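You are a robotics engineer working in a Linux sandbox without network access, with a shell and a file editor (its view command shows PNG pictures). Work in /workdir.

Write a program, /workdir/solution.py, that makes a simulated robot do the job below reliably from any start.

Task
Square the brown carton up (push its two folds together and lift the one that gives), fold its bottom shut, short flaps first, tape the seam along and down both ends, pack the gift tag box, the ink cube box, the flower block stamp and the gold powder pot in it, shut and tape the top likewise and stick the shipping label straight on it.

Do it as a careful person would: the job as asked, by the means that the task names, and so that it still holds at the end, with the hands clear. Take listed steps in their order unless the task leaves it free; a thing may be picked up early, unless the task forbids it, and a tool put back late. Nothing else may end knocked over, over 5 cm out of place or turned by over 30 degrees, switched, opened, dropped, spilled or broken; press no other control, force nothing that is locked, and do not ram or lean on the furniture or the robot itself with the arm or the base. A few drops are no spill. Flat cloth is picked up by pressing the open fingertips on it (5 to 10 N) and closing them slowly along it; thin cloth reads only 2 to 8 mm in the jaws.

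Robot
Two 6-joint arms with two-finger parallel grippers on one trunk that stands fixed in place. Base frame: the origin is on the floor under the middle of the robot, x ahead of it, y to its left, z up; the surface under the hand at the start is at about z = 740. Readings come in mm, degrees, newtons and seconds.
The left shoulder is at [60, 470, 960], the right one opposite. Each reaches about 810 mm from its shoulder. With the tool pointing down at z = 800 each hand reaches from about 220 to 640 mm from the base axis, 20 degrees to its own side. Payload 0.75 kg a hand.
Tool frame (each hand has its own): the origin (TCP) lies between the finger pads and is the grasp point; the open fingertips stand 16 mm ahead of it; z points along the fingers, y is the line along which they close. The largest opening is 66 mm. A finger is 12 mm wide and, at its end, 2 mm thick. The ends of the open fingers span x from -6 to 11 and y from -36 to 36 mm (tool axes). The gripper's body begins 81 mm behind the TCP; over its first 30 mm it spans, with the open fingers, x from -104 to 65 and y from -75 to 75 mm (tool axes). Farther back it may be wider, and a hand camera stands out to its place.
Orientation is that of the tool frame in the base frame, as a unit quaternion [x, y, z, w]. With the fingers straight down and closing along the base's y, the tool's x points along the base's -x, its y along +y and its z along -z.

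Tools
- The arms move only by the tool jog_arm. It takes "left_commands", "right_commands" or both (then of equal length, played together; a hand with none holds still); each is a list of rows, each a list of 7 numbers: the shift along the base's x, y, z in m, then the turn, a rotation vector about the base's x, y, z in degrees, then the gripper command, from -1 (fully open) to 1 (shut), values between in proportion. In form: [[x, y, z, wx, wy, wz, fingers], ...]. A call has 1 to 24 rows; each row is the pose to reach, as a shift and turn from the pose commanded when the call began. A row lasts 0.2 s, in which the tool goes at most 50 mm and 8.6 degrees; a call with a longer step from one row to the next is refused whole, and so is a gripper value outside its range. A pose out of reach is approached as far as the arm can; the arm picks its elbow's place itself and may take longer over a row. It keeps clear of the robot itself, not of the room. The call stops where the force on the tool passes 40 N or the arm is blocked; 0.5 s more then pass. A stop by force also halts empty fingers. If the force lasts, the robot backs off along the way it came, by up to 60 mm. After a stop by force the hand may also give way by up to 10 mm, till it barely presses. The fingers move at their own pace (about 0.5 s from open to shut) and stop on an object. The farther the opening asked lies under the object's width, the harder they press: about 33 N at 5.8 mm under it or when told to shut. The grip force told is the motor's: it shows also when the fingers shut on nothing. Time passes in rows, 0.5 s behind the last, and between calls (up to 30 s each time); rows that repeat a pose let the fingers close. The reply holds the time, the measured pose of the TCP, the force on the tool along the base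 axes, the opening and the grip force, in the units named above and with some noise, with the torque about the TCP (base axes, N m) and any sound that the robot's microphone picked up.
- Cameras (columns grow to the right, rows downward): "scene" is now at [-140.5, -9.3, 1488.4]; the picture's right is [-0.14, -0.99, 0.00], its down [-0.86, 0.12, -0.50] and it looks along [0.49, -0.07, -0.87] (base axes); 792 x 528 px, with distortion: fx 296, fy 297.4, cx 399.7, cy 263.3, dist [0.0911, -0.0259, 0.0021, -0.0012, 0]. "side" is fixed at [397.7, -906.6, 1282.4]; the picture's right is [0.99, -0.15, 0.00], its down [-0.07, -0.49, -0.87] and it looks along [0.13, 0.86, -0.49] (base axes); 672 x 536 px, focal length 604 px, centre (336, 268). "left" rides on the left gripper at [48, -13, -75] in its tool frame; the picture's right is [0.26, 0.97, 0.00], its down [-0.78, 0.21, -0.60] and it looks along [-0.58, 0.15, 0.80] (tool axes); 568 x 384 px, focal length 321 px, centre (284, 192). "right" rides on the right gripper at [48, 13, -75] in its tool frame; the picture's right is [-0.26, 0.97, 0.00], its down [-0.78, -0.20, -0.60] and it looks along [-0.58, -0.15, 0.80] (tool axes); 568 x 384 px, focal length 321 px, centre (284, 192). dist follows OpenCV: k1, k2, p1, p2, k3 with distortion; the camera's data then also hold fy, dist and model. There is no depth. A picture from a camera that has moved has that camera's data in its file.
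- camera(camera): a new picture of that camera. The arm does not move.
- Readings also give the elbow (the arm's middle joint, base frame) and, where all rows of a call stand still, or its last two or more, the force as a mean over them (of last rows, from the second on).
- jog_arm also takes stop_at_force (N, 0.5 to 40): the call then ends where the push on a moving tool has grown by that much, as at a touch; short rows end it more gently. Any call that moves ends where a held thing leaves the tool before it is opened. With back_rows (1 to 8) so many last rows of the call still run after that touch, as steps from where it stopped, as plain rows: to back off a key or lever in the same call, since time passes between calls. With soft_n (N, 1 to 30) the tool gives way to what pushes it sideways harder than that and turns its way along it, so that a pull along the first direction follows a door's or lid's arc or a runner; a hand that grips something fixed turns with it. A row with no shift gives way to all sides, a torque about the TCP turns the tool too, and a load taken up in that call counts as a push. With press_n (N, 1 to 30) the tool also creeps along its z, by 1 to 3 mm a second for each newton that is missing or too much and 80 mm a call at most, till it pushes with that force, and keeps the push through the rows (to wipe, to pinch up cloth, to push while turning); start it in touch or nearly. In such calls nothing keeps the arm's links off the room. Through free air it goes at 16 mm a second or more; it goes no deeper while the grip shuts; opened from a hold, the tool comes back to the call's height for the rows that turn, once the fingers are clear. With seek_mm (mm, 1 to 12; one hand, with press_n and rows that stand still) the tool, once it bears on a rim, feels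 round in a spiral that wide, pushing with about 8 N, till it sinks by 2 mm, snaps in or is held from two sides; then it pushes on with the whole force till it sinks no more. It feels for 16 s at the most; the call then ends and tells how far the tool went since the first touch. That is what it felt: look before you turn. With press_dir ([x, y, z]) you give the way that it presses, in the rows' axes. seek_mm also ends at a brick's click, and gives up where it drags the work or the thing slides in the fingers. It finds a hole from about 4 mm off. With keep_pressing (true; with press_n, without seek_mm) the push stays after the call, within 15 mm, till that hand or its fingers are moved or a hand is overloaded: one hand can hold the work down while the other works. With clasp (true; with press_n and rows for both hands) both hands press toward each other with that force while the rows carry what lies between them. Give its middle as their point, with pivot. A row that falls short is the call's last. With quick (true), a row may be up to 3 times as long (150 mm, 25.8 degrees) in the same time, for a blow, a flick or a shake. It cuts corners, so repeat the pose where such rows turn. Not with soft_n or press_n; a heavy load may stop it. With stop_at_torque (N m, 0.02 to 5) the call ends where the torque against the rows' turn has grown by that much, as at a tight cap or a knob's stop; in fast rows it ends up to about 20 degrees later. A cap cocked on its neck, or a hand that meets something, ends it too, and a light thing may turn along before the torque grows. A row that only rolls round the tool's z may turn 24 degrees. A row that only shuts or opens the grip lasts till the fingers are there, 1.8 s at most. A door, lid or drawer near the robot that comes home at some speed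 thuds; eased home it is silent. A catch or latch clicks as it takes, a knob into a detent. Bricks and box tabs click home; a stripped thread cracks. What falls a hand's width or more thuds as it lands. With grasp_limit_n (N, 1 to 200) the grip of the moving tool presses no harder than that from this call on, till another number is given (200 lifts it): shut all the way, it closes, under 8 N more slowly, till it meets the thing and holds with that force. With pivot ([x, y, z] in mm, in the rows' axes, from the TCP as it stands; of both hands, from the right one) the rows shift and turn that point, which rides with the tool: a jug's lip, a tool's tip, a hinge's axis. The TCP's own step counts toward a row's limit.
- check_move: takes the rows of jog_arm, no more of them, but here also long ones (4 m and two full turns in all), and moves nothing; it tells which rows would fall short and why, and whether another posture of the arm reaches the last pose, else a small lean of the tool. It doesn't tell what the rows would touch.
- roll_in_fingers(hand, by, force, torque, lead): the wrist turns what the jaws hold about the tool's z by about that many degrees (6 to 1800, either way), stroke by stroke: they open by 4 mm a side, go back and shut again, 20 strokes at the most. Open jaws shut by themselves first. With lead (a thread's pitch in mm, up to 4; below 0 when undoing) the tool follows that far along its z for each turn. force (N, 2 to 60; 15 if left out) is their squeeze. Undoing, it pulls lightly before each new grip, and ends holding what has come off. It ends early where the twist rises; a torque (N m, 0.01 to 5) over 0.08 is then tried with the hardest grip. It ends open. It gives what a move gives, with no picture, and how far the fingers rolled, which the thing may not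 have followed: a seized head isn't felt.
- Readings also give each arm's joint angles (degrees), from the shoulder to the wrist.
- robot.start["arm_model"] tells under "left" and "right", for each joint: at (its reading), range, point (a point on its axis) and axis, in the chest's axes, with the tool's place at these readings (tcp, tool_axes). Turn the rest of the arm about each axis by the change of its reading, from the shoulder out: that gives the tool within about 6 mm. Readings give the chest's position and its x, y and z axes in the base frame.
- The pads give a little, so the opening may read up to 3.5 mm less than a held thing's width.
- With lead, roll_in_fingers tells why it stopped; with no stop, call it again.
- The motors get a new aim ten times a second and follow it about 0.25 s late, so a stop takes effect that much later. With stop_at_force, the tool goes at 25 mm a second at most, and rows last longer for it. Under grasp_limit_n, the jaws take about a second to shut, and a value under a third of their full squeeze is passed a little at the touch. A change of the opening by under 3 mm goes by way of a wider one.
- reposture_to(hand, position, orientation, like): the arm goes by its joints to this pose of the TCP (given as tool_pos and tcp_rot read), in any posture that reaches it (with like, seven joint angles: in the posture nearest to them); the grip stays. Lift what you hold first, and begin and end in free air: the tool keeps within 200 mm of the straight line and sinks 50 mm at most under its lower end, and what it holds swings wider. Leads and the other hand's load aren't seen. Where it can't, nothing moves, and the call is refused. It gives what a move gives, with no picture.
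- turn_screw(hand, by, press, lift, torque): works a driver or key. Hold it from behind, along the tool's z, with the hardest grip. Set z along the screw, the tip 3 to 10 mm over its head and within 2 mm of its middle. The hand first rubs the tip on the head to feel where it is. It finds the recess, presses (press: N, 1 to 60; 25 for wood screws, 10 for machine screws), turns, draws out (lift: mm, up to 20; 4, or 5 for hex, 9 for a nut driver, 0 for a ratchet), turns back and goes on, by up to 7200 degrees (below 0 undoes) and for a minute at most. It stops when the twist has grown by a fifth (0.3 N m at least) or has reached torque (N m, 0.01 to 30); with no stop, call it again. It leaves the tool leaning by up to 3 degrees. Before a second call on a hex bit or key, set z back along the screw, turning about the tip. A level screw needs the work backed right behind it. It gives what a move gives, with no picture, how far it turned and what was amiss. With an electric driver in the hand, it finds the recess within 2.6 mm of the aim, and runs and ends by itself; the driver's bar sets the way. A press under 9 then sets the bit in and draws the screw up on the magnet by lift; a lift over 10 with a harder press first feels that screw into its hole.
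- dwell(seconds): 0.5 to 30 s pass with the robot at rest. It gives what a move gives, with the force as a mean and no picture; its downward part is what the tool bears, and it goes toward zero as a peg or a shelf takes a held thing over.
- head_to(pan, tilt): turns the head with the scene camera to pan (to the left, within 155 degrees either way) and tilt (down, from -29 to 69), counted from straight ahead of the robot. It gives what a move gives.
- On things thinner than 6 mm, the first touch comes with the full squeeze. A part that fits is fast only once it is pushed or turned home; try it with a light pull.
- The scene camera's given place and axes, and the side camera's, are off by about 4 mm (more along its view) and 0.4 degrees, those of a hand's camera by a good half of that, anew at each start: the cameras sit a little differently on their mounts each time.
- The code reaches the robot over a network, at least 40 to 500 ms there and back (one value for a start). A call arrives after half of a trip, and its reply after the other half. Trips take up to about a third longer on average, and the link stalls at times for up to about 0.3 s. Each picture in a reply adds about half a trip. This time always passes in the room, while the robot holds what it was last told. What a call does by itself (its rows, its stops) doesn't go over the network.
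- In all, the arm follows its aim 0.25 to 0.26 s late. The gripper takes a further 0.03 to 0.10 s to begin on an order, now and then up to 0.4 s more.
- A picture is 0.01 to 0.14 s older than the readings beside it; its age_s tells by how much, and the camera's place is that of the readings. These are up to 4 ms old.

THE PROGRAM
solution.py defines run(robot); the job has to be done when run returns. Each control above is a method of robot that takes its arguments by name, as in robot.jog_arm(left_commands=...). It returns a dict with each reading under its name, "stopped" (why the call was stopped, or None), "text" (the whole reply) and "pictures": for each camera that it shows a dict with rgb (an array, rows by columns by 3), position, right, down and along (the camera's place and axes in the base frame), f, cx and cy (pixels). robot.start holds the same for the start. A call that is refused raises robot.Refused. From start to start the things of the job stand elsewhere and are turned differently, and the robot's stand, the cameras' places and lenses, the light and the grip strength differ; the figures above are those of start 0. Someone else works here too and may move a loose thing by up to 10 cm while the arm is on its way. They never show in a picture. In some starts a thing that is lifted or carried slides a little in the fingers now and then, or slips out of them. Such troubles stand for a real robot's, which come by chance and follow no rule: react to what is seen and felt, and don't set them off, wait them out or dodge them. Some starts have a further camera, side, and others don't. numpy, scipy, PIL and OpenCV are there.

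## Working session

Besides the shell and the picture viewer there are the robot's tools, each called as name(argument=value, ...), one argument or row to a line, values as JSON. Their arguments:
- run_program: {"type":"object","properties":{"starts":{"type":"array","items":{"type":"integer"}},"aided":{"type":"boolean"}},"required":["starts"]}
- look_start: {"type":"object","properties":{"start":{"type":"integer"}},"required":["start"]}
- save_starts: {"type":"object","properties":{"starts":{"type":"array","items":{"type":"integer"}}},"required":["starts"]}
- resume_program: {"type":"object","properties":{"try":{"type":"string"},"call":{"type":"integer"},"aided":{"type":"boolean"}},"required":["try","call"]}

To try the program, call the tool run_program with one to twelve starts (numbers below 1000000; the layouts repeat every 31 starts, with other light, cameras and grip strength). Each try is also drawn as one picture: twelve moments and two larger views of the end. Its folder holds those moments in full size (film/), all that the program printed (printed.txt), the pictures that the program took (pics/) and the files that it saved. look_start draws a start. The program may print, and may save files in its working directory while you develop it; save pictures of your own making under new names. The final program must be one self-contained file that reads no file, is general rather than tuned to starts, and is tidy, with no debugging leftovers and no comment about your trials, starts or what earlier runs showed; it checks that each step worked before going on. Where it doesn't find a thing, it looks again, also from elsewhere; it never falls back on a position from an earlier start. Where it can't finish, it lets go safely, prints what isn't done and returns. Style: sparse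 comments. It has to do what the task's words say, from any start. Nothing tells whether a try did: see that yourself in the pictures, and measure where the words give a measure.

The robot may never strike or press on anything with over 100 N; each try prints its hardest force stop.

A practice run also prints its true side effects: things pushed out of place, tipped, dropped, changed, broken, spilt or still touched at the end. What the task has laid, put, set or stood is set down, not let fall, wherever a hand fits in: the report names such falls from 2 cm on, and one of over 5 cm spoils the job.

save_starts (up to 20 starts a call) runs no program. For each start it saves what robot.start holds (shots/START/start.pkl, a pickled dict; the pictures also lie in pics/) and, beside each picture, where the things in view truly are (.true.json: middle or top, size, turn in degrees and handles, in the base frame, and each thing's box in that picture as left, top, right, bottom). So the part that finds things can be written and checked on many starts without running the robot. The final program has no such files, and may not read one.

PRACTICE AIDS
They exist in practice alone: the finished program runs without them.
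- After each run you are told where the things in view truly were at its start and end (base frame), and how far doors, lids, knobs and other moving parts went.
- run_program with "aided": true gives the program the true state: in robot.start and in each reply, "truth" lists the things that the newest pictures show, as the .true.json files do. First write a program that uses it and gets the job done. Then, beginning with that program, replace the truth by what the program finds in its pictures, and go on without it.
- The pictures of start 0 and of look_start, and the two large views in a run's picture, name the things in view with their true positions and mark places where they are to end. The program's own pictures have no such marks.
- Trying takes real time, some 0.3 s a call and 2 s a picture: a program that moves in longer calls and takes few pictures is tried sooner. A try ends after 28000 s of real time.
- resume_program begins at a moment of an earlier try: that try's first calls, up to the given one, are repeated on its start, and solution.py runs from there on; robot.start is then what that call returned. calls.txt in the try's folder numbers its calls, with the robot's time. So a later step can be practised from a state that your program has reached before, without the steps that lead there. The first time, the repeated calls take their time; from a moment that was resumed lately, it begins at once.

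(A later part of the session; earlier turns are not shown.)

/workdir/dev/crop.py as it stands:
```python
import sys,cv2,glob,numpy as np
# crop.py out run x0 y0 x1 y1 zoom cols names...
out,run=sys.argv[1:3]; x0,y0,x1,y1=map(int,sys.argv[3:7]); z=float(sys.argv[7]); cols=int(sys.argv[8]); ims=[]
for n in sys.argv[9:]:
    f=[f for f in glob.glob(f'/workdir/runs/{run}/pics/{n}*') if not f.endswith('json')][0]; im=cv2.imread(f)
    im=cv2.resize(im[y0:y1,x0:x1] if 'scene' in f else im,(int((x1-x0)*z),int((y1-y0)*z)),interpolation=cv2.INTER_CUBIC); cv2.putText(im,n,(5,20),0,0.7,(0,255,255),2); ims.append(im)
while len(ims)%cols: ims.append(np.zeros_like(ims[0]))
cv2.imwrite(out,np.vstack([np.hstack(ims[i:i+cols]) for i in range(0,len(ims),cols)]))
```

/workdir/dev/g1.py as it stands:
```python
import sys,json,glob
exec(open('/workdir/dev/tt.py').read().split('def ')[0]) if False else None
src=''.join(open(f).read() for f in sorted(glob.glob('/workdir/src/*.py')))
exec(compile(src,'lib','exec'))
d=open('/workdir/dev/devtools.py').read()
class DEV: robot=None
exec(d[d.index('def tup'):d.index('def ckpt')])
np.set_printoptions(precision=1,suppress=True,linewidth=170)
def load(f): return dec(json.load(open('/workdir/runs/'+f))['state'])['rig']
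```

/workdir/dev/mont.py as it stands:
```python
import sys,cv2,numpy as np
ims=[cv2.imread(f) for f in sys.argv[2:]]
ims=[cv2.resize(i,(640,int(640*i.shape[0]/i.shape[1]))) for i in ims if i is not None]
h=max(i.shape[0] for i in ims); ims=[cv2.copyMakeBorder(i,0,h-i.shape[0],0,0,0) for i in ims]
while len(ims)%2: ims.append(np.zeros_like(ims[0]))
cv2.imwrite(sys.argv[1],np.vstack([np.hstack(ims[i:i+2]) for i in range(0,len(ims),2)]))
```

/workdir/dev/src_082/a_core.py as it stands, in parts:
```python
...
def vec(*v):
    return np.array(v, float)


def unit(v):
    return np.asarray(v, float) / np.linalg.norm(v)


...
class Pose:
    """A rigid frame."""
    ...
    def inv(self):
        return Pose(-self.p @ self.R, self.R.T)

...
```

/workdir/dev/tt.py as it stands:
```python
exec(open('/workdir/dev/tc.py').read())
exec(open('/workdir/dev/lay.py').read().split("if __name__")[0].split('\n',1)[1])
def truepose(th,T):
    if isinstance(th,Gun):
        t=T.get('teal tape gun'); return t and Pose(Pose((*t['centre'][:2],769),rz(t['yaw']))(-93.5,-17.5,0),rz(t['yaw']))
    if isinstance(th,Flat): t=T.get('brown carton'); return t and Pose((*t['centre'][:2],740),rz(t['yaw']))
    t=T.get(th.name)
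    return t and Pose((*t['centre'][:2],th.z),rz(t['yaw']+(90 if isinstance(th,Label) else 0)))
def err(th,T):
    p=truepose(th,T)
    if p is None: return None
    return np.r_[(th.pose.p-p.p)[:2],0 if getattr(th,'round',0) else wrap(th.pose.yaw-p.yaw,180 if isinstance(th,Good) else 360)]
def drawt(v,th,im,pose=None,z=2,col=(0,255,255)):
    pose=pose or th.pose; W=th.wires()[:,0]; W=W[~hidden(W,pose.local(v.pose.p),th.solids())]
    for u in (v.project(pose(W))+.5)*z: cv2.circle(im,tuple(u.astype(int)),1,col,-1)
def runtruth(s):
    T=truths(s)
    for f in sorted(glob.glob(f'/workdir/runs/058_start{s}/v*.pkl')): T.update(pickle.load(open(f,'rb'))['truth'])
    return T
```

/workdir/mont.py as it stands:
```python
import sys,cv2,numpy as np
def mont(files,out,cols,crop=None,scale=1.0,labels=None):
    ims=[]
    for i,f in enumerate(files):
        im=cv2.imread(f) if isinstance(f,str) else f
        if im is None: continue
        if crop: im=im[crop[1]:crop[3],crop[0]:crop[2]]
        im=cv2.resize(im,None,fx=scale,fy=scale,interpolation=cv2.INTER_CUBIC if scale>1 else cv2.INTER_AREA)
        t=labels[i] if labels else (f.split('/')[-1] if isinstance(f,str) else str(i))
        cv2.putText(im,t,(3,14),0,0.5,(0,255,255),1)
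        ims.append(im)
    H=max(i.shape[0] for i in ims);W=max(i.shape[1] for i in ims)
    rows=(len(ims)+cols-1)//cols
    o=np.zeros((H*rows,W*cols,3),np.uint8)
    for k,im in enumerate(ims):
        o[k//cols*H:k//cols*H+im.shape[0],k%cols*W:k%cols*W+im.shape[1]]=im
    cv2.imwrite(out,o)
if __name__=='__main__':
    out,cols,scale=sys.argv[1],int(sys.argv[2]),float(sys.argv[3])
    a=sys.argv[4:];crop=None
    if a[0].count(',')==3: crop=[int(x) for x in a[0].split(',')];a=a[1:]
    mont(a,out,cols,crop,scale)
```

```bash
cd /workdir; python3 dev/mont.py /tmp/m225.png runs/082_start225/pics/{350_scene,353_left,354_scene,368_scene,406_scene,447_scene}.png
```

```text
(no output)
```

View /tmp/m225.png

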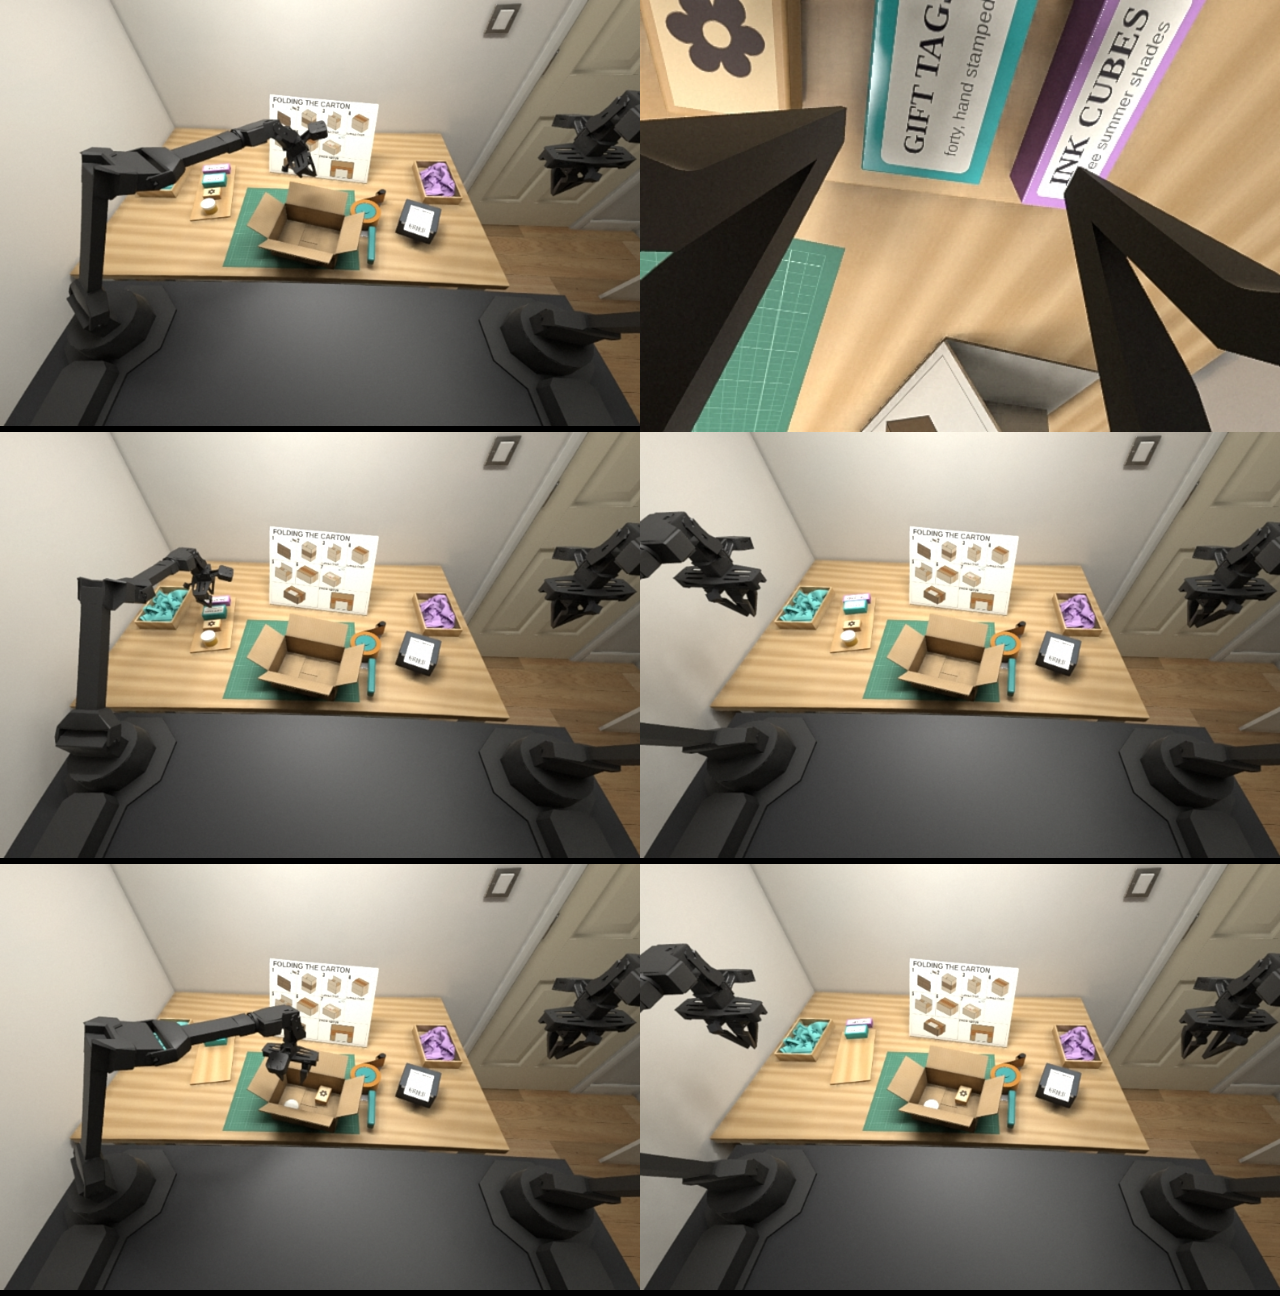

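```bash
cd /workdir; python3 dev/crop.py /tmp/c225.png 082_start225 190 140 350 290 2.4 4 000_scene 350_scene 354_scene 368_scene 353_left 411_left 412_scene 426_scene 431_left 432_scene 446_scene 447_scene; sed -n '336,432p' runs/082_start225/calls.txt | awk '{printf "%s:%s:%s ",$1,$2,substr($4,1,3)}'; ls shots | head -50 | tr '\n' ' '
```

```text
336:856.5:jog 337:857.8:jog 338:858.9:jog 339:859.1:cam 340:859.5:cam 341:861.7:jog 342:862.8:jog 343:864.0:jog 344:865.5:jog 345:867.2:jog 346:869.2:jog 347:874.7:jog 348:878.3:jog 349:878.5:cam 350:882.1:jog 351:883.6:jog 352:885.8:jog 353:888.5:jog 354:888.7:cam 355:895.5:jog 356:895.7:cam 357:896.1:cam 358:898.0:jog 359:899.5:jog 360:901.3:jog 361:903.2:jog 362:908.9:jog 363:914.5:jog 364:916.2:jog 365:916.4:cam 366:920.1:jog 367:921.2:jog 368:922.3:jog 369:923.9:jog 370:925.6:jog 371:928.3:jog 372:928.6:cam 373:935.0:jog 374:939.5:jog 375:940.7:jog 376:941.9:jog 377:942.1:cam 378:942.4:cam 379:944.8:jog 380:945.9:jog 381:947.0:jog 382:948.6:jog 383:950.5:jog 384:952.2:jog 385:955.0:jog 386:956.5:jog 387:959.2:jog 388:963.4:jog 389:964.5:rep 390:966.2:jog 391:967.2:rep 392:967.4:cam 393:971.3:cam 394:976.8:jog 395:977.9:jog 396:979.1:jog 397:979.3:cam 398:979.6:cam 399:982.0:jog 400:983.1:jog 401:984.2:jog 402:985.8:jog 403:987.9:jog 404:989.6:jog 405:992.4:jog 406:994.1:jog 407:996.9:jog 408:1001.4:jog 409:1002.5:rep 410:1004.1:jog 411:1005.1:rep 412:1005.3:cam 413:1008.8:cam 414:1012.2:jog 415:1015.0:jog 416:1016.7:jog 417:1017.6:rep 418:1019.8:jog 419:1021.5:jog 420:1024.2:jog 421:1026.0:jog 422:1026.9:rep 423:1028.7:jog 424:1030.2:jog 425:1032.9:jog 426:1034.7:jog 427:1035.6:rep 428:1037.2:jog 429:1038.7:jog 430:1041.5:jog 431:1043.2:jog 432:1044.2:rep 0 1 10 11 12 13 14 15 16 17 18 19 2 20 21 22 23 24 25 26 27 28 29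 3 30 4 5 6 7 8 9 
```

View /tmp/c225.png

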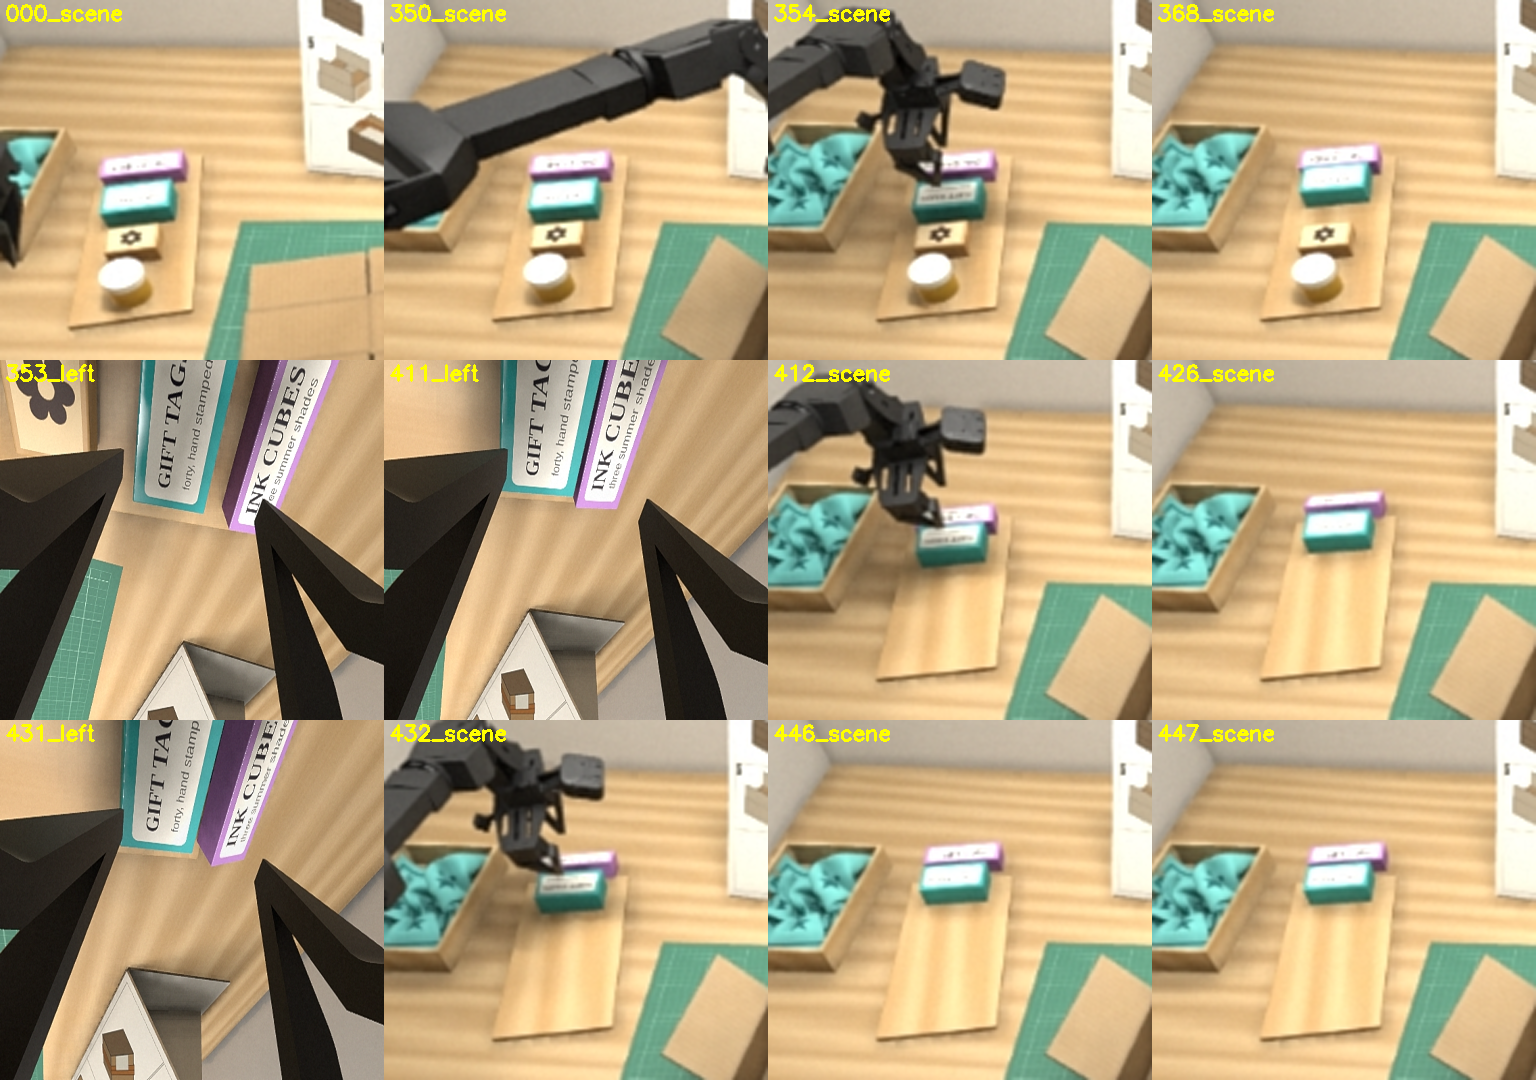

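```bash
cd /workdir; cat runs/082_start225/pics/353_left.json | tr -d ' \n'; echo; cat > /tmp/q.py <<'E'
import json,numpy as np
exec(open('/workdir/dev/g1.py').read())
for n,px in (('353',[(198,153),(303,163),(209,0),(352,0)]),):
  pass
for n in ('353','411','431'):
    j=json.load(open(f'/workdir/runs/082_start225/pics/{n}_left.json'))
    C=Pose(j['position'],np.column_stack([j['right'],j['down'],j['along']]))
    on=Pose([48,-13,-75],np.column_stack([unit([0.26,0.97,0]),unit([-0.78,0.21,-0.6]),unit([-0.58,0.15,0.8])]))
    T=C@on.inv(); print(n,'tcp',T.p,'z',T.R[:,2]*100,'y',T.R[:,1]*100)
    if n=='353':
        for z in (770,778,786,794):
            P=[]
            for u,v in [(198,153),(303,163),(209,0),(352,0)]:
                d=C.R@vec((u-j['cx'])/j['f'],(v-j['cy'])/j['f'],1); P.append(C.p+d*(z-C.p[2])/d[2])
            P=np.array(P); print(z,np.linalg.norm(P[0]-P[1]),P[:,:2].ravel(),'tips',T(2.5,-33,16),T(2.5,33,16))
E
python3 /tmp/q.py; grep -h -i "gift\|ink" shots/8/*scene*.true.json | head; python3 - <<'E'
import json,glob
for f in glob.glob('/workdir/shots/8/**/*scene*.true.json',recursive=True):
    for t in json.load(open(f)):
        print(str(t)[:200])
E
grep -h "good\|grip" runs/080_start213/log.txt | head -12 | cut -c1-220
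```

```text
{"position":[615.9,495.7,911.4],"right":[0.9238,0.3555,0.142],"down":[0.2052,-0.7729,0.6004],"along":[0.3232,-0.5256,-0.7869],"f":320.6,"cx":284.0,"cy":192.0,"age_s":0.09}
353 tcp [644.1 452.2 837.8] z [ 13.6   4.  -98.8] y [98.4 10.3 14.4]
770 53.86680022858573 [623.8 412.7 676.9 421.9 614.  478.2 666.1 497.3] tips [613.5 452.  817.3] [678.4 458.8 826.9]
778 50.81917362442248 [623.4 417.4 673.5 426.1 614.1 479.2 663.3 497.2] tips [613.5 452.  817.3] [678.4 458.8 826.9]
786 47.77154702025912 [622.9 422.1 670.  430.3 614.2 480.2 660.4 497.1] tips [613.5 452.  817.3] [678.4 458.8 826.9]
794 44.723920416095865 [622.5 426.8 666.6 434.4 614.3 481.2 657.6 497. ] tips [613.5 452.  817.3] [678.4 458.8 826.9]
411 tcp [679.3 462.3 837.6] z [ 29.5  -6.9 -95.1] y [94.8 12.7 28.9]
431 tcp [704.2 464.4 839.4] z [ 28.9  -7.1 -95.3] y [95.  12.7 28.4]
time_s
things
[285 745s] pack_goods:2415 gift tag box True [577.4 454.9] 93 d0 true None
[285 745s] pack_goods:2415 ink cube box True [645.4 456.9] 92 d2 true None
[285 745s] pack_goods:2415 flower block stamp True [500.4 447.4] -86 d1 true None
[285 745s] pack_goods:2415 gold powder pot True [427.9 444.9] 2 d1 true None
[306 786s] pack_goods:2415 ink cube box True [644.8 455.9] 92 d1 true None
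[306 786s] pack_goods:2415 flower block stamp True [497.9 447.4] -86 d3 true None
[306 786s] pack_goods:2415 gold powder pot True [427.9 444.9] 2 d0 true None
[328 831s] pack_goods:2415 flower block stamp True [499.9 450.3] -86 d3 true None
[328 831s] pack_goods:2415 gold powder pot True [426.4 443.9] 2 d2 true None
[351 876s] pack_goods:2415 gold powder pot True [425.8 444.9] 6 d1 true None
[368 914s] DONE 8 pack the goods real 1692grep: shots/8/*scene*.true.json: No such file or directory
```

```bash
cd /workdir; cat dev/devtools.py | cut -c1-200 | head -150; cat build.py
```

```text
# ---- development only
import pickle, json, time, base64, traceback
np.set_printoptions(precision=1, suppress=True, linewidth=170)
_T0 = time.time()
class DEV: calls=0; t=0; truth={}; n=0; robot=None
def log(*a):
    with open('log.txt', 'a') as f: print(f'[{DEV.calls} {DEV.t:.0f}s]', *a, file=f)
_call = Rig.call
def _dcall(self, name, **args):
    try: r = _call(self, name, **args)
    except Exception as e:
        log('REFUSED', name, e); raise
    if name != 'check_move': DEV.calls += 1
    DEV.t = r.get('t', DEV.t)
    if r.get('truth') is not None: DEV.truth = {t['name'].replace('brown carton ', ''): t for t in r['truth']}
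    if name != 'camera':
        for l in r['text'].split('\n'):
            k = l.split(':')[0]
            if not (k.startswith(('left_', 'right_', 'chest', 'head pan')) or k == 't' or 'joints allow' in k): log('  text:', l[:260])
    return r
Rig.call = _dcall
_upd = Arm.update
def _dupd(self, r): _upd(self, r); self.force = np.array(r[self.hand + "_contact_force"], float)
Arm.update = _dupd
def _hit(self, uv, z):
    d = self.local_rays(uv) @ self.pose.R.T
    return self.pose.p + d * ((z - self.pose.p[2]) / d[..., 2])[..., None]
View.hit = _hit
_look = Rig.look
def _dlook(self, name):
    if DRY: return
    v = _look(self, name); w = copy.copy(v); del w.smooth, w.green, w.brown
    d = dict(w.__dict__); d['pose'] = (v.pose.p, v.pose.R); d.pop('on_tool', None); d['truth'] = DEV.truth
    d['arms'] = {h: (self[h].pose.p, self[h].pose.R, self[h].width, self[h].q) for h in HANDS}
    if self.mat is not None: d['mat'] = (self.mat.p, self.mat.R)
    pickle.dump(d, open(f'v{DEV.calls:03d}_{name}.pkl', 'wb')); cv2.imwrite(f'v{DEV.calls:03d}_{name}.jpg', v.rgb[:, :, ::-1], [1, 92])
    return v
Rig.look = _dlook
def side(rig):
    try: p = rig.call('camera', camera='side')['pictures']['side']
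    except Exception: return
    cv2.imwrite(f'v{DEV.calls:03d}_side.jpg', p['rgb'][:, :, ::-1], [1, 92])
def st(rig, h):
    a = rig[h]; return f"{h[0]} p{a.pose.p} err{a.pose.p-a.target.p} {turn_of(a.pose.R@a.target.R.T)} F{a.force} w{a.width}"
def tr(*names):
    out = []
    for n, t in DEV.truth.items():
        if names and not any(k in n for k in names): continue
        out.append(f"{n}={t['now']:.0f}" if 'now' in t else f"{n}@{t.get('centre', t.get('top'))} y{t.get('yaw')} t{t.get('tilt')}")
    return '; '.join(out)
def enc(o):
    if isinstance(o, np.ndarray): return {'__a': o.tolist()}
    if isinstance(o, (np.floating, np.integer, np.bool_)): return o.item()
    if isinstance(o, dict): return {'__d': [[k, enc(v)] for k, v in o.items()]}
    if isinstance(o, tuple): return {'__t': [enc(v) for v in o]}
    if isinstance(o, list): return [enc(v) for v in o]
    if o is DEV.robot: return {'__r': 0}
    if isinstance(o, (View, type)): return None
    if hasattr(o, '__dict__'): return {'__o': type(o).__name__, 'v': enc(o.__dict__)}
    return o
def tup(k): return tuple(map(tup,k)) if isinstance(k,list) else k
def dec(o):
    if isinstance(o, list): return [dec(v) for v in o]
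    if not isinstance(o, dict): return o
    if '__a' in o: return np.array(o['__a'])
    if '__d' in o: return {tup(k): dec(v) for k, v in o['__d']}
    if '__t' in o: return tuple(dec(v) for v in o['__t'])
    if '__r' in o: return DEV.robot
    x = object.__new__(globals()[o['__o']]); x.__dict__.update(dec(o['v']))
    return x
def ckpt(name, state):
    json.dump({'calls': DEV.calls, 't': DEV.t, 'state': enc(state)}, open(f'ck_{name}.json', 'w')); log('CKPT', name, 'real', round(time.time() - _T0))
def restore(robot):
    DEV.robot = robot
    if RESUME is None: return None
    r = json.loads(RESUME); DEV.calls, DEV.t = r['calls'], r['t']; S=dec(r['state']); S['rig'].troubles=(Failed, robot.Refused, ValueError, cv2.error)
    return S
DRY=False
def er(rig,h):
    a=rig[h]; return f"{h[0]}e{a.pose.p-a.target.p} F{np.round(a.force).astype(int)}"
NAMES={(1,0):'right',(-1,0):'left',(0,1):'back',(0,-1):'front'}
def truebox():
    """box frame from truth of the walls' flaps (Z towards the bottom)"""
    T=DEV.truth; P=[];Q=[]
    for n,q in (('brown carton',(0,-76.7,0)),('back wall',(0,76.7,0)),('left wall',(-106.7,0,0)),('right wall',(106.7,0,0))):
        if n in T: P.append(T[n]['centre']); Q.append(q)
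    for e,s in (('bottom',1),('top',-1)):
        for n,q in (('front',(0,-75,46*s)),('back',(0,75,46*s)),('left',(-105,0,42*s)),('right',(105,0,42*s))):
            if f'{n} {e} flap' in T: P.append(T[f'{n} {e} flap']['pivot']); Q.append(q)
    P,Q=np.array(P,float),np.array(Q,float); u,_,v=np.linalg.svd((P-P.mean(0)).T@(Q-Q.mean(0))); R=u@np.diag([1,1,np.linalg.det(u@v)])@v
    return Pose(P.mean(0)-R@Q.mean(0),R)
import sys,glob,json,os
# build.py final | exp [run ckpt]   env: LAST, SIDE
src=''.join(open(f).read() for f in sorted(glob.glob('/workdir/src/*.py')))
if sys.argv[1]=='final': out=src.rstrip()+'\n'
else:
    res=None
    if len(sys.argv)>2:
        d=sorted(glob.glob(f'/workdir/runs/{sys.argv[2]}*'))[0]; res=open(f'{d}/ck_{sys.argv[3]}.json').read(); j=json.loads(res)
        print('try',d.split('/')[-1],'call',j['calls'],'t',j['t'],[l.strip() for l in open(d+'/calls.txt') if l.split()[0]==str(j['calls'])])
    exp=open(f'/workdir/dev/{sys.argv[1]}.py').read()
    if sys.argv[1]!='full': exp=open('/workdir/dev/full.py').read()+exp
    exp=exp.replace('%FIRST%',os.environ.get('FIRST','0')).replace('%LAST%',os.environ.get('LAST','99')).replace('%MAXC%',os.environ.get('MAXC','900')).replace('%SIDE%',os.environ.get('SIDE','1'))
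    out=src+f'RESUME={res!r}\n'+open('/workdir/dev/devtools.py').read()+exp
    out+='''
_run=run
def run(robot):
    try: _run(robot)
    except Exception as e:
        log('CRASH',repr(e),[f'{f.name}:{f.lineno}' for f in traceback.extract_tb(e.__traceback__)][1:])
'''
compile(out,'s','exec'); open('/workdir/solution.py','w').write(out)
```

```bash
cd /workdir; grep -h "heard" runs/080_start213/log.txt | cut -c1-150 | sed -n '1,40p'; grep -n "" runs/076_start203/log.txt | grep -A28 -m1 "\] hold" | cut -c1-200; grep -A22 "\] hold" runs/076_start206/log.txt | sed -n '24,50p' | cut -c1-200
```

```text
[214 551s]   text: heard: rip, rip
[215 554s]   text: heard: rip
[216 559s]   text: heard: rip, rip, rip
[223 578s]   text: heard: rip, rip, rip
[225 587s]   text: heard: rip, rip
[227 592s]   text: heard: snap
[458 1123s]   text: heard: rip, snap, rip, rip
[459 1127s]   text: heard: rip
[460 1131s]   text: heard: rip, rip
[461 1133s]   text: heard: rip
[467 1150s]   text: heard: rip, rip, rip
[469 1160s]   text: heard: rip, rip, snap, rip
[470 1161s]   text: heard: rip
[471 1165s]   text: heard: snap
26:[179 468s] hold [ 1.5 -0.   1.1] [-0.   8.4  0. ] tilt 97.9 None
27:[181 474s]    roller [125. -52.] [125.3 -54.4]
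28:[182 476s]    roller [122. -36.] [103.8 -42.4]
29:[183 479s]   text: heard: rip, snap
30:[184 479s] hold [0. 0. 0.] [ 0. -0.  0.] tilt 89.6 None
31:[188 486s]    roller [125. -52.] [127.  -50.5]
32:[189 488s]   text: heard: rip
33:[189 488s]    roller [119. -36.] [102.8 -37.5]
34:[190 494s]   text: heard: rip, rip, rip
35:[190 494s]    roller [95. 13.] [95.3 12.5]
36:[191 498s]   text: heard: rip, rip, rip
37:[198 517s]   text: heard: rip, rip, rip
38:[199 521s]   text: heard: rip
39:[199 521s]    roller [-114.   13.] [-129.1   -0.1]
40:[200 526s]   text: heard: rip, rip
41:[201 528s]    roller [-122.  -44.] [-119.   -48.1]
42:[202 532s]   text: heard: snap
43:[202 532s]    roller [-122.  -44.] [-114.4  -43.1]
44:[203 534s]    roller [-150.  -44.] [-152.3  -44.9]
45:[209 545s] tape_seam:2123 q0.55 n222 d4 box [ 405. -113.] y-35 s0 [90, 90, 90, 90]
46:[209 545s] cover 38 [56 56 56 57 58]
47:[209 545s] wall 5 [40 42 42 42 43]
48:[210 545s] DONE 4 tape the bottom real 1033
49:[215 558s] clear_gun_place:2150 q0.65 n165 d11 box [464. -40.] y-40 s0 [90, 90, 90, 90]
50:[218 566s] clear_gun_place:2150 q0.61 n173 d13 box [482.  28.] y-40 s0 [90, 90, 90, 90]
51:[225 582s] DONE 5 put the gun back real 1088
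52:[234 606s] carry:2205 q0.62 n215 d2 box [483.  28.] y-40 s0 [90, 90, 90, 90]
53:[242 628s] turn_over:2253 q0.75 n233 d5 box [393.  48.] y-101 s0 [0, 0, -3, 3]
54:[242 628s] DONE 6 turn the carton over real 1159
[223 534s]    roller [122. -36.] [102.3 -37.7]
[224 536s]   text: heard: rip, snap
[225 536s] hold [-0.6  0.  -0.3] [ 0.  -0.8  0. ] tilt 89.3 None
[227 541s]    roller [125. -52.] [125.6 -50.5]
[228 543s]    roller [119. -36.] [100.3 -38.3]
[230 546s] hold [-9.5  0.  -9. ] [ 0. -0.  0.] tilt 89.9 None
[234 552s]    roller [125. -52.] [126.1 -49. ]
[235 555s]   text: heard: rip
[235 555s]    roller [116. -36.] [ 94.1 -38.9]
[236 560s]   text: heard: rip, rip
[236 560s]    roller [95. 13.] [89.8 11.2]
[237 564s]   text: heard: rip, rip, rip
[243 582s]   text: heard: rip, rip, rip
[244 586s]   text: heard: rip
[244 586s]    roller [-114.   13.] [-130.3    0.3]
[246 593s]    roller [-122.  -44.] [-115.6  -47.9]
[247 597s]   text: heard: snap
[247 597s]    roller [-122.  -44.] [-113.4  -41.4]
[248 599s]    roller [-150.  -44.] [-151.5  -44.4]
[254 611s] tape_seam:2123 q0.50 n221 d2 box [ 421. -116.] y-45 s0 [90, 90, 90, 90]
[254 611s] cover 38 [51 52 52 52 53]
[254 611s] wall 5 [0 3 3 3 5]
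[255 611s] FAILED tape the bottom the tape does not go down the carton's end ['tape_seam:2128', 'require:27'] le[-0.1 -1.2  7. ] F[ 12 -10  -1] re[ 0.8  0.1 -2.4] F[ 0 -1  1]
[257 611s] box [ 421. -116.] y-45 s0 [90, 90, 90, 90]
[264 626s] recover:2550 q0.47 n221 d1 box [ 421. -116.] y-45 s0 [90, 90, 90, 90]
[268 637s] lay_tape:2056 q0.65 n208 d0 box [ 421. -116.] y-45 s0 [84, 90, 81, 81]
[274 644s] press_shut:1936 q0.54 n192 d4 box [ 423. -120.] y-45 s0 [90, 90, 90, 90]
```

```bash
cd /workdir; cat dev/full.py | cut -c1-220; sed -n '186,232p' runs/082_start231/calls.txt | awk '{printf "%s:%s:%s ",$1,$2,substr($4,1,3)}'; echo; sed -n '420,470p' runs/082_start234/calls.txt | awk '{printf "%s:%s:%s ",$1,$2,substr($4,1,3)}'
```

```text
FIRST,LAST=%FIRST%,%LAST%
def state(rig):
    """belief against truth"""
    box=rig.things.get('carton'); T=DEV.truth
    if isinstance(box,Flat):
        t=T.get('brown carton'); th=[T[n]['now'] for n in ('left wall','right wall') if n in T]
        return f"flat {box.pose.p[:2]} y{box.pose.yaw:.0f} a{box.angle:.0f} true {t and (t['centre'],t['yaw'])} {th}"
    if box is None: return ''
    out=f"box {box.pose.p[:2].round()} y{box.pose.yaw:.0f} s{box.shear} {[int(box.flaps[n,1]) for n in (LEFT,RIGHT,FRONT,BACK)]}"
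    if sum('flap' in k or 'wall' in k for k in T)>=3:
        B=truebox(); M=B.R.T@box.pose.R; flip=np.round(M)
        if abs(abs(np.linalg.det(flip))-1)<.1:
            fl=[]
            for n in (LEFT,RIGHT,FRONT,BACK):
                m=flip@vec(*n,1); k=f"{NAMES.get((round(m[0]),round(m[1])))} {'bottom' if m[2]>0 else 'top'} flap"; fl.append(int(T[k]['now']) if k in T else '?')
            th=[T[n]['now'] for n in ('left wall','right wall') if n in T]
            out+=f" err {box.pose.p-B.p} {turn_of(box.pose.R@(B.R@flip).T).round()} true {fl} th{round(th[0]) if th else '?'}"
        else: out+=f' LOST {B.p} {turn_of(B.R)}'
    return out
def caller():
    f=sys._getframe(2); return f'{f.f_code.co_name}:{f.f_lineno}'
import sys
_track=track; _fit=Carton.fit
def _dfit(self,*a):
    r=_fit(self,*a); DEV.q=f'q{r[1]:.2f} n{r[2]:.0f}'; return r
Carton.fit=_dfit
def track(rig,*a,**k):
    before=rig.things['carton'].pose
    try: return _track(rig,*a,**k)
    finally:
        T=DEV.truth
        if SIDEPICS: side(rig); DEV.truth={**DEV.truth,**T}
        log(caller(),DEV.q,f"d{before.apart(rig.things['carton'].pose)[0]:.0f}",state(rig)); mark(rig)
def mark(rig):
    json.dump({'calls':DEV.calls,'t':DEV.t,'state':enc({'rig':rig,'next':DEV.step})},open(f'ck_t{DEV.calls}.json','w'))
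def peek(rig,*a):
    side(rig); T=DEV.truth; rig.look('scene'); DEV.truth={**T,**DEV.truth}; log(*a,state(rig),er(rig,'left'),er(rig,'right'))
DEV.step=0
def prepare(rig): rig.heard=''
_ffind=Flat.find
def _dffind(self,views,*a):
    ok=_ffind(self,views,*a); 
    if DEV.rig.things.get('carton') is self:
        T=DEV.truth
        if SIDEPICS: side(DEV.rig); DEV.truth={**DEV.truth,**T}
        log(caller(),ok,state(DEV.rig))
        if ok and 'genexpr' in caller(): mark(DEV.rig)
    return ok
Flat.find=_dffind
_tfind=Thing.find
def _dtfind(self,views,*a):
    before=self.pose; ok=_tfind(self,views,*a); t=DEV.truth.get({'tape gun':'teal tape gun'}.get(self.name,self.name))
    if before is not None or not ok:
        log(caller(),self.name,ok,self.pose and (self.pose(93.5,17.5,0) if isinstance(self,Gun) else self.pose.p)[:2],self.pose and round(self.pose.yaw),before and f'd{before.apart(self.pose)[0]:.0f}','true',t and (t['ce
    return ok
Thing.find=_dtfind
_choose=choose
def choose(options,rate,purpose):
    c=_choose(options,rate,purpose); r=min(rate(c))
    if r<0.8: log('choose',purpose,round(r,1))
    return c
SIDEPICS=%SIDE%
MAXC=%MAXC%
_mcall=Rig.call
class Enough(Exception): pass
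def _gcall(self,name,**a):
    if DEV.calls>MAXC: raise Enough()
    return _mcall(self,name,**a)
Rig.call=_gcall
def logged(step,name):
    def f(rig):
        try: return step(rig)
        except rig.troubles as e:
            log('FAILED',name,e,[f'{f.name}:{f.lineno}' for f in traceback.extract_tb(e.__traceback__)][1:],er(rig,'left'),er(rig,'right')); side(rig); rig.look('scene'); log(state(rig)); raise
    return f
recover=logged(recover,'recover')
_hold=check_hold
def check_hold(rig):
    h=rig['right'].hold; _hold(rig); d=h.inv()@rig['right'].hold; T=DEV.truth.get('teal tape gun'); G=rig['right'].pose@rig['right'].hold.inv()
    log('hold',d.p,turn_of(d.R),'tilt',np.degrees(np.arccos(G.R[2,2])).round(1),T and T['tilt'])
_cover=tape_tint
def tape_tint(*a):
    c=_cover(*a); log('cover' if len(a[2])>9 else 'wall',len(c),np.sort(c*100).astype(int)[:5])
    if len(a[2])<9: side(DEV.rig)
    return c
_move=Rig.move
def _dmove(self,*a,**k):
    r=_move(self,*a,**k); f=sys._getframe(1)
    if f.f_code.co_name=='roll' and k.get('speed',25)<6:
        arm=self['right']; U=self.things['carton'].pose; log('   roller',(U.local(arm.target(arm.contact))-EZ*TOP)[[0,2]],(U.local(arm.pose(arm.contact))-EZ*TOP)[[0,2]])
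    return r
Rig.move=_dmove
def run(robot):
    S=restore(robot); rig=DEV.rig=S['rig'] if S else Rig(robot); first=FIRST or (S['next'] if S else 0)
    if S: prepare(rig)
    for i in range(first,min(LAST+1,len(STEPS))):
        name,step=STEPS[i]; DEV.step=i
        try: attempt(rig,logged(step,name))
        except rig.troubles as e:
            log('GAVE UP',name); let_go(rig); side(rig); rig.look('scene'); log(state(rig)); return
        log('DONE',i,name,'real',round(time.time()-_T0)); json.dump({'calls':DEV.calls,'t':DEV.t,'state':enc({'rig':rig,'next':i+1})},open(f'ck_{i}.json','w'))
186:495.2:rep 187:497.5:jog 188:498.9:jog 189:500.7:jog 190:505.9:jog 191:509.7:jog 192:511.1:jog 193:516.8:jog 194:518.4:jog 195:522.2:jog 196:524.4:jog 197:528.0:jog 198:530.0:jog 199:531.9:jog 200:537.6:jog 201:539.0:jog 202:539.3:cam 203:539.8:cam 204:542.1:jog 205:544.7:jog 206:547.3:jog 207:550.7:jog 208:552.3:rep 209:556.9:jog 210:557.2:cam 211:563.4:jog 212:564.5:rep 213:569.0:jog 214:570.6:rep 215:574.0:jog 216:574.3:cam 217:577.3:jog 218:579.1:jog 219:581.5:jog 220:583.3:jog 221:585.4:jog 222:588.4:jog 223:590.0:rep 224:593.2:jog 225:593.5:cam 226:595.7:jog 227:596.9:jog 228:598.1:jog 229:599.9:jog 230:601.7:jog 231:602.0:cam 232:602.8:cam 
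420:1029.5:jog 421:1033.0:jog 422:1037.4:jog 423:1039.3:jog 424:1043.3:jog 425:1044.8:rep 426:1048.5:jog 427:1049.8:jog 428:1051.6:jog 429:1056.7:jog 430:1060.4:jog 431:1061.8:jog 432:1063.1:jog 433:1068.7:jog 434:1070.2:jog 435:1073.9:jog 436:1076.0:jog 437:1079.4:jog 438:1081.3:jog 439:1083.0:jog 440:1087.6:jog 441:1089.1:rep 442:1091.6:jog 443:1091.8:cam 444:1092.2:cam 445:1094.5:jog 446:1097.0:jog 447:1099.6:jog 448:1102.5:jog 449:1104.0:rep 450:1108.5:jog 451:1108.7:cam 452:1113.4:jog 453:1114.9:rep 454:1118.0:jog 455:1122.4:jog 456:1123.9:rep 457:1127.2:jog 458:1127.5:cam 459:1129.8:jog 460:1131.5:jog 461:1133.9:jog 462:1135.6:jog 463:1137.5:jog 464:1140.7:jog 465:1142.2:rep 466:1144.9:jog 467:1145.1:cam 468:1146.9:jog 469:1148.7:jog 470:1150.4:jog 
```

```bash
cd /workdir; ls runs/082_start231/film runs/082_start234/film; grep -n "cam" runs/082_start231/calls.txt | awk -F'[: ]' '{printf "%s@%s ",$2,$3}' | cut -c380-; echo; sed -n '170,200p;236,262p' runs/082_start231/calls.txt | awk '{printf "%s:%s:%s ",$1,$2,substr($4,1,3)}'; echo; sed -n '408,421p' runs/082_start234/calls.txt | awk '{printf "%s:%s:%s ",$1,$2,substr($4,1,3)}'; tail -1 runs/082_start231/calls.txt runs/082_start234/calls.txt; sed -n '/^def press_shut/,/^def [a-z]/p' src/h_close.py
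```

```text
runs/082_start231/film:
00_0s.png
01_70s.png
02_134s.png
03_270s.png
04_423s.png
05_494s.png
06_603s.png
07_709s.png
08_769s.png
09_808s.png
10_834s.png
11_928s.png

runs/082_start234/film:
00_0s.png
01_144s.png
02_338s.png
03_531s.png
04_687s.png
05_792s.png
06_873s.png
07_986s.png
08_1092s.png
09_1151s.png
10_1164s.png
11_1221s.png
7.4 202@539.3 203@539.8 210@557.2 216@574.3 225@593.5 231@602.0 232@602.8 260@678.4 261@679.0 268@696.4 272@709.2 278@717.7 279@718.5 286@731.9 293@745.7 303@769.3 309@783.2 318@802.3 322@808.4 323@809.2 330@822.6 335@834.0 348@870.8 349@871.6 350@872.1 

170:460.3:jog 171:461.5:jog 172:462.7:jog 173:464.5:jog 174:466.3:jog 175:466.6:cam 176:467.4:cam 177:470.3:jog 178:471.5:jog 179:472.7:jog 180:474.7:jog 181:478.5:jog 182:482.1:jog 183:486.6:jog 184:488.6:jog 185:493.7:jog 186:495.2:rep 187:497.5:jog 188:498.9:jog 189:500.7:jog 190:505.9:jog 191:509.7:jog 192:511.1:jog 193:516.8:jog 194:518.4:jog 195:522.2:jog 196:524.4:jog 197:528.0:jog 198:530.0:jog 199:531.9:jog 200:537.6:jog 236:609.8:jog 237:613.6:jog 238:617.2:jog 239:621.6:jog 240:623.6:jog 241:628.8:jog 242:630.3:rep 243:633.4:jog 244:634.8:jog 245:636.6:jog 246:641.8:jog 247:645.6:jog 248:647.0:jog 249:648.4:jog 250:649.9:jog 251:655.5:jog 252:657.9:jog 253:661.5:jog 254:663.8:jog 255:667.4:jog 256:669.4:jog 257:671.2:jog 258:676.9:jog 259:678.1:jog 260:678.4:cam 261:679.0:cam 262:681.3:jog 
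408:1009.8:rep 409:1012.5:jog 410:1012.7:cam 411:1014.5:jog 412:1016.3:jog 413:1018.0:jog 414:1018.2:cam 415:1018.9:cam 416:1021.5:jog 417:1022.7:jog 418:1023.8:jog 419:1025.7:jog 420:1029.5:jog 421:1033.0:jog def press_shut(rig, U):
    rig.go("left", U @ over_seam(53), speed=8, push=-EZ * 20)
    require(U.local(rig["left"].tip)[2] < 64, "the flaps do not lie flat")
    rig.things["carton"].set_shut()
    return track(rig).pose


def fold_flaps(rig):tail: option used in invalid context -- 1
```

```bash
cd /workdir; python3 - <<'E'
import cv2,numpy as np
a=cv2.imread('runs/082_start231/film/05_494s.png'); print(a.shape)
cv2.imwrite('/tmp/f.png',a)
E
python3 dev/crop.py /tmp/c231.png 082_start231 340 150 560 340 3.2 2 206_scene 234_scene 264_scene 294_scene; python3 - <<'E'
import cv2,numpy as np
a=cv2.imread('/tmp/f.png'); b=cv2.imread('/tmp/c231.png'); a=cv2.resize(a,(b.shape[1],int(a.shape[0]*b.shape[1]/a.shape[1])))
cv2.imwrite('/tmp/f2.png',np.vstack([a,b]))
E
```

```text
(400, 640, 3)
```

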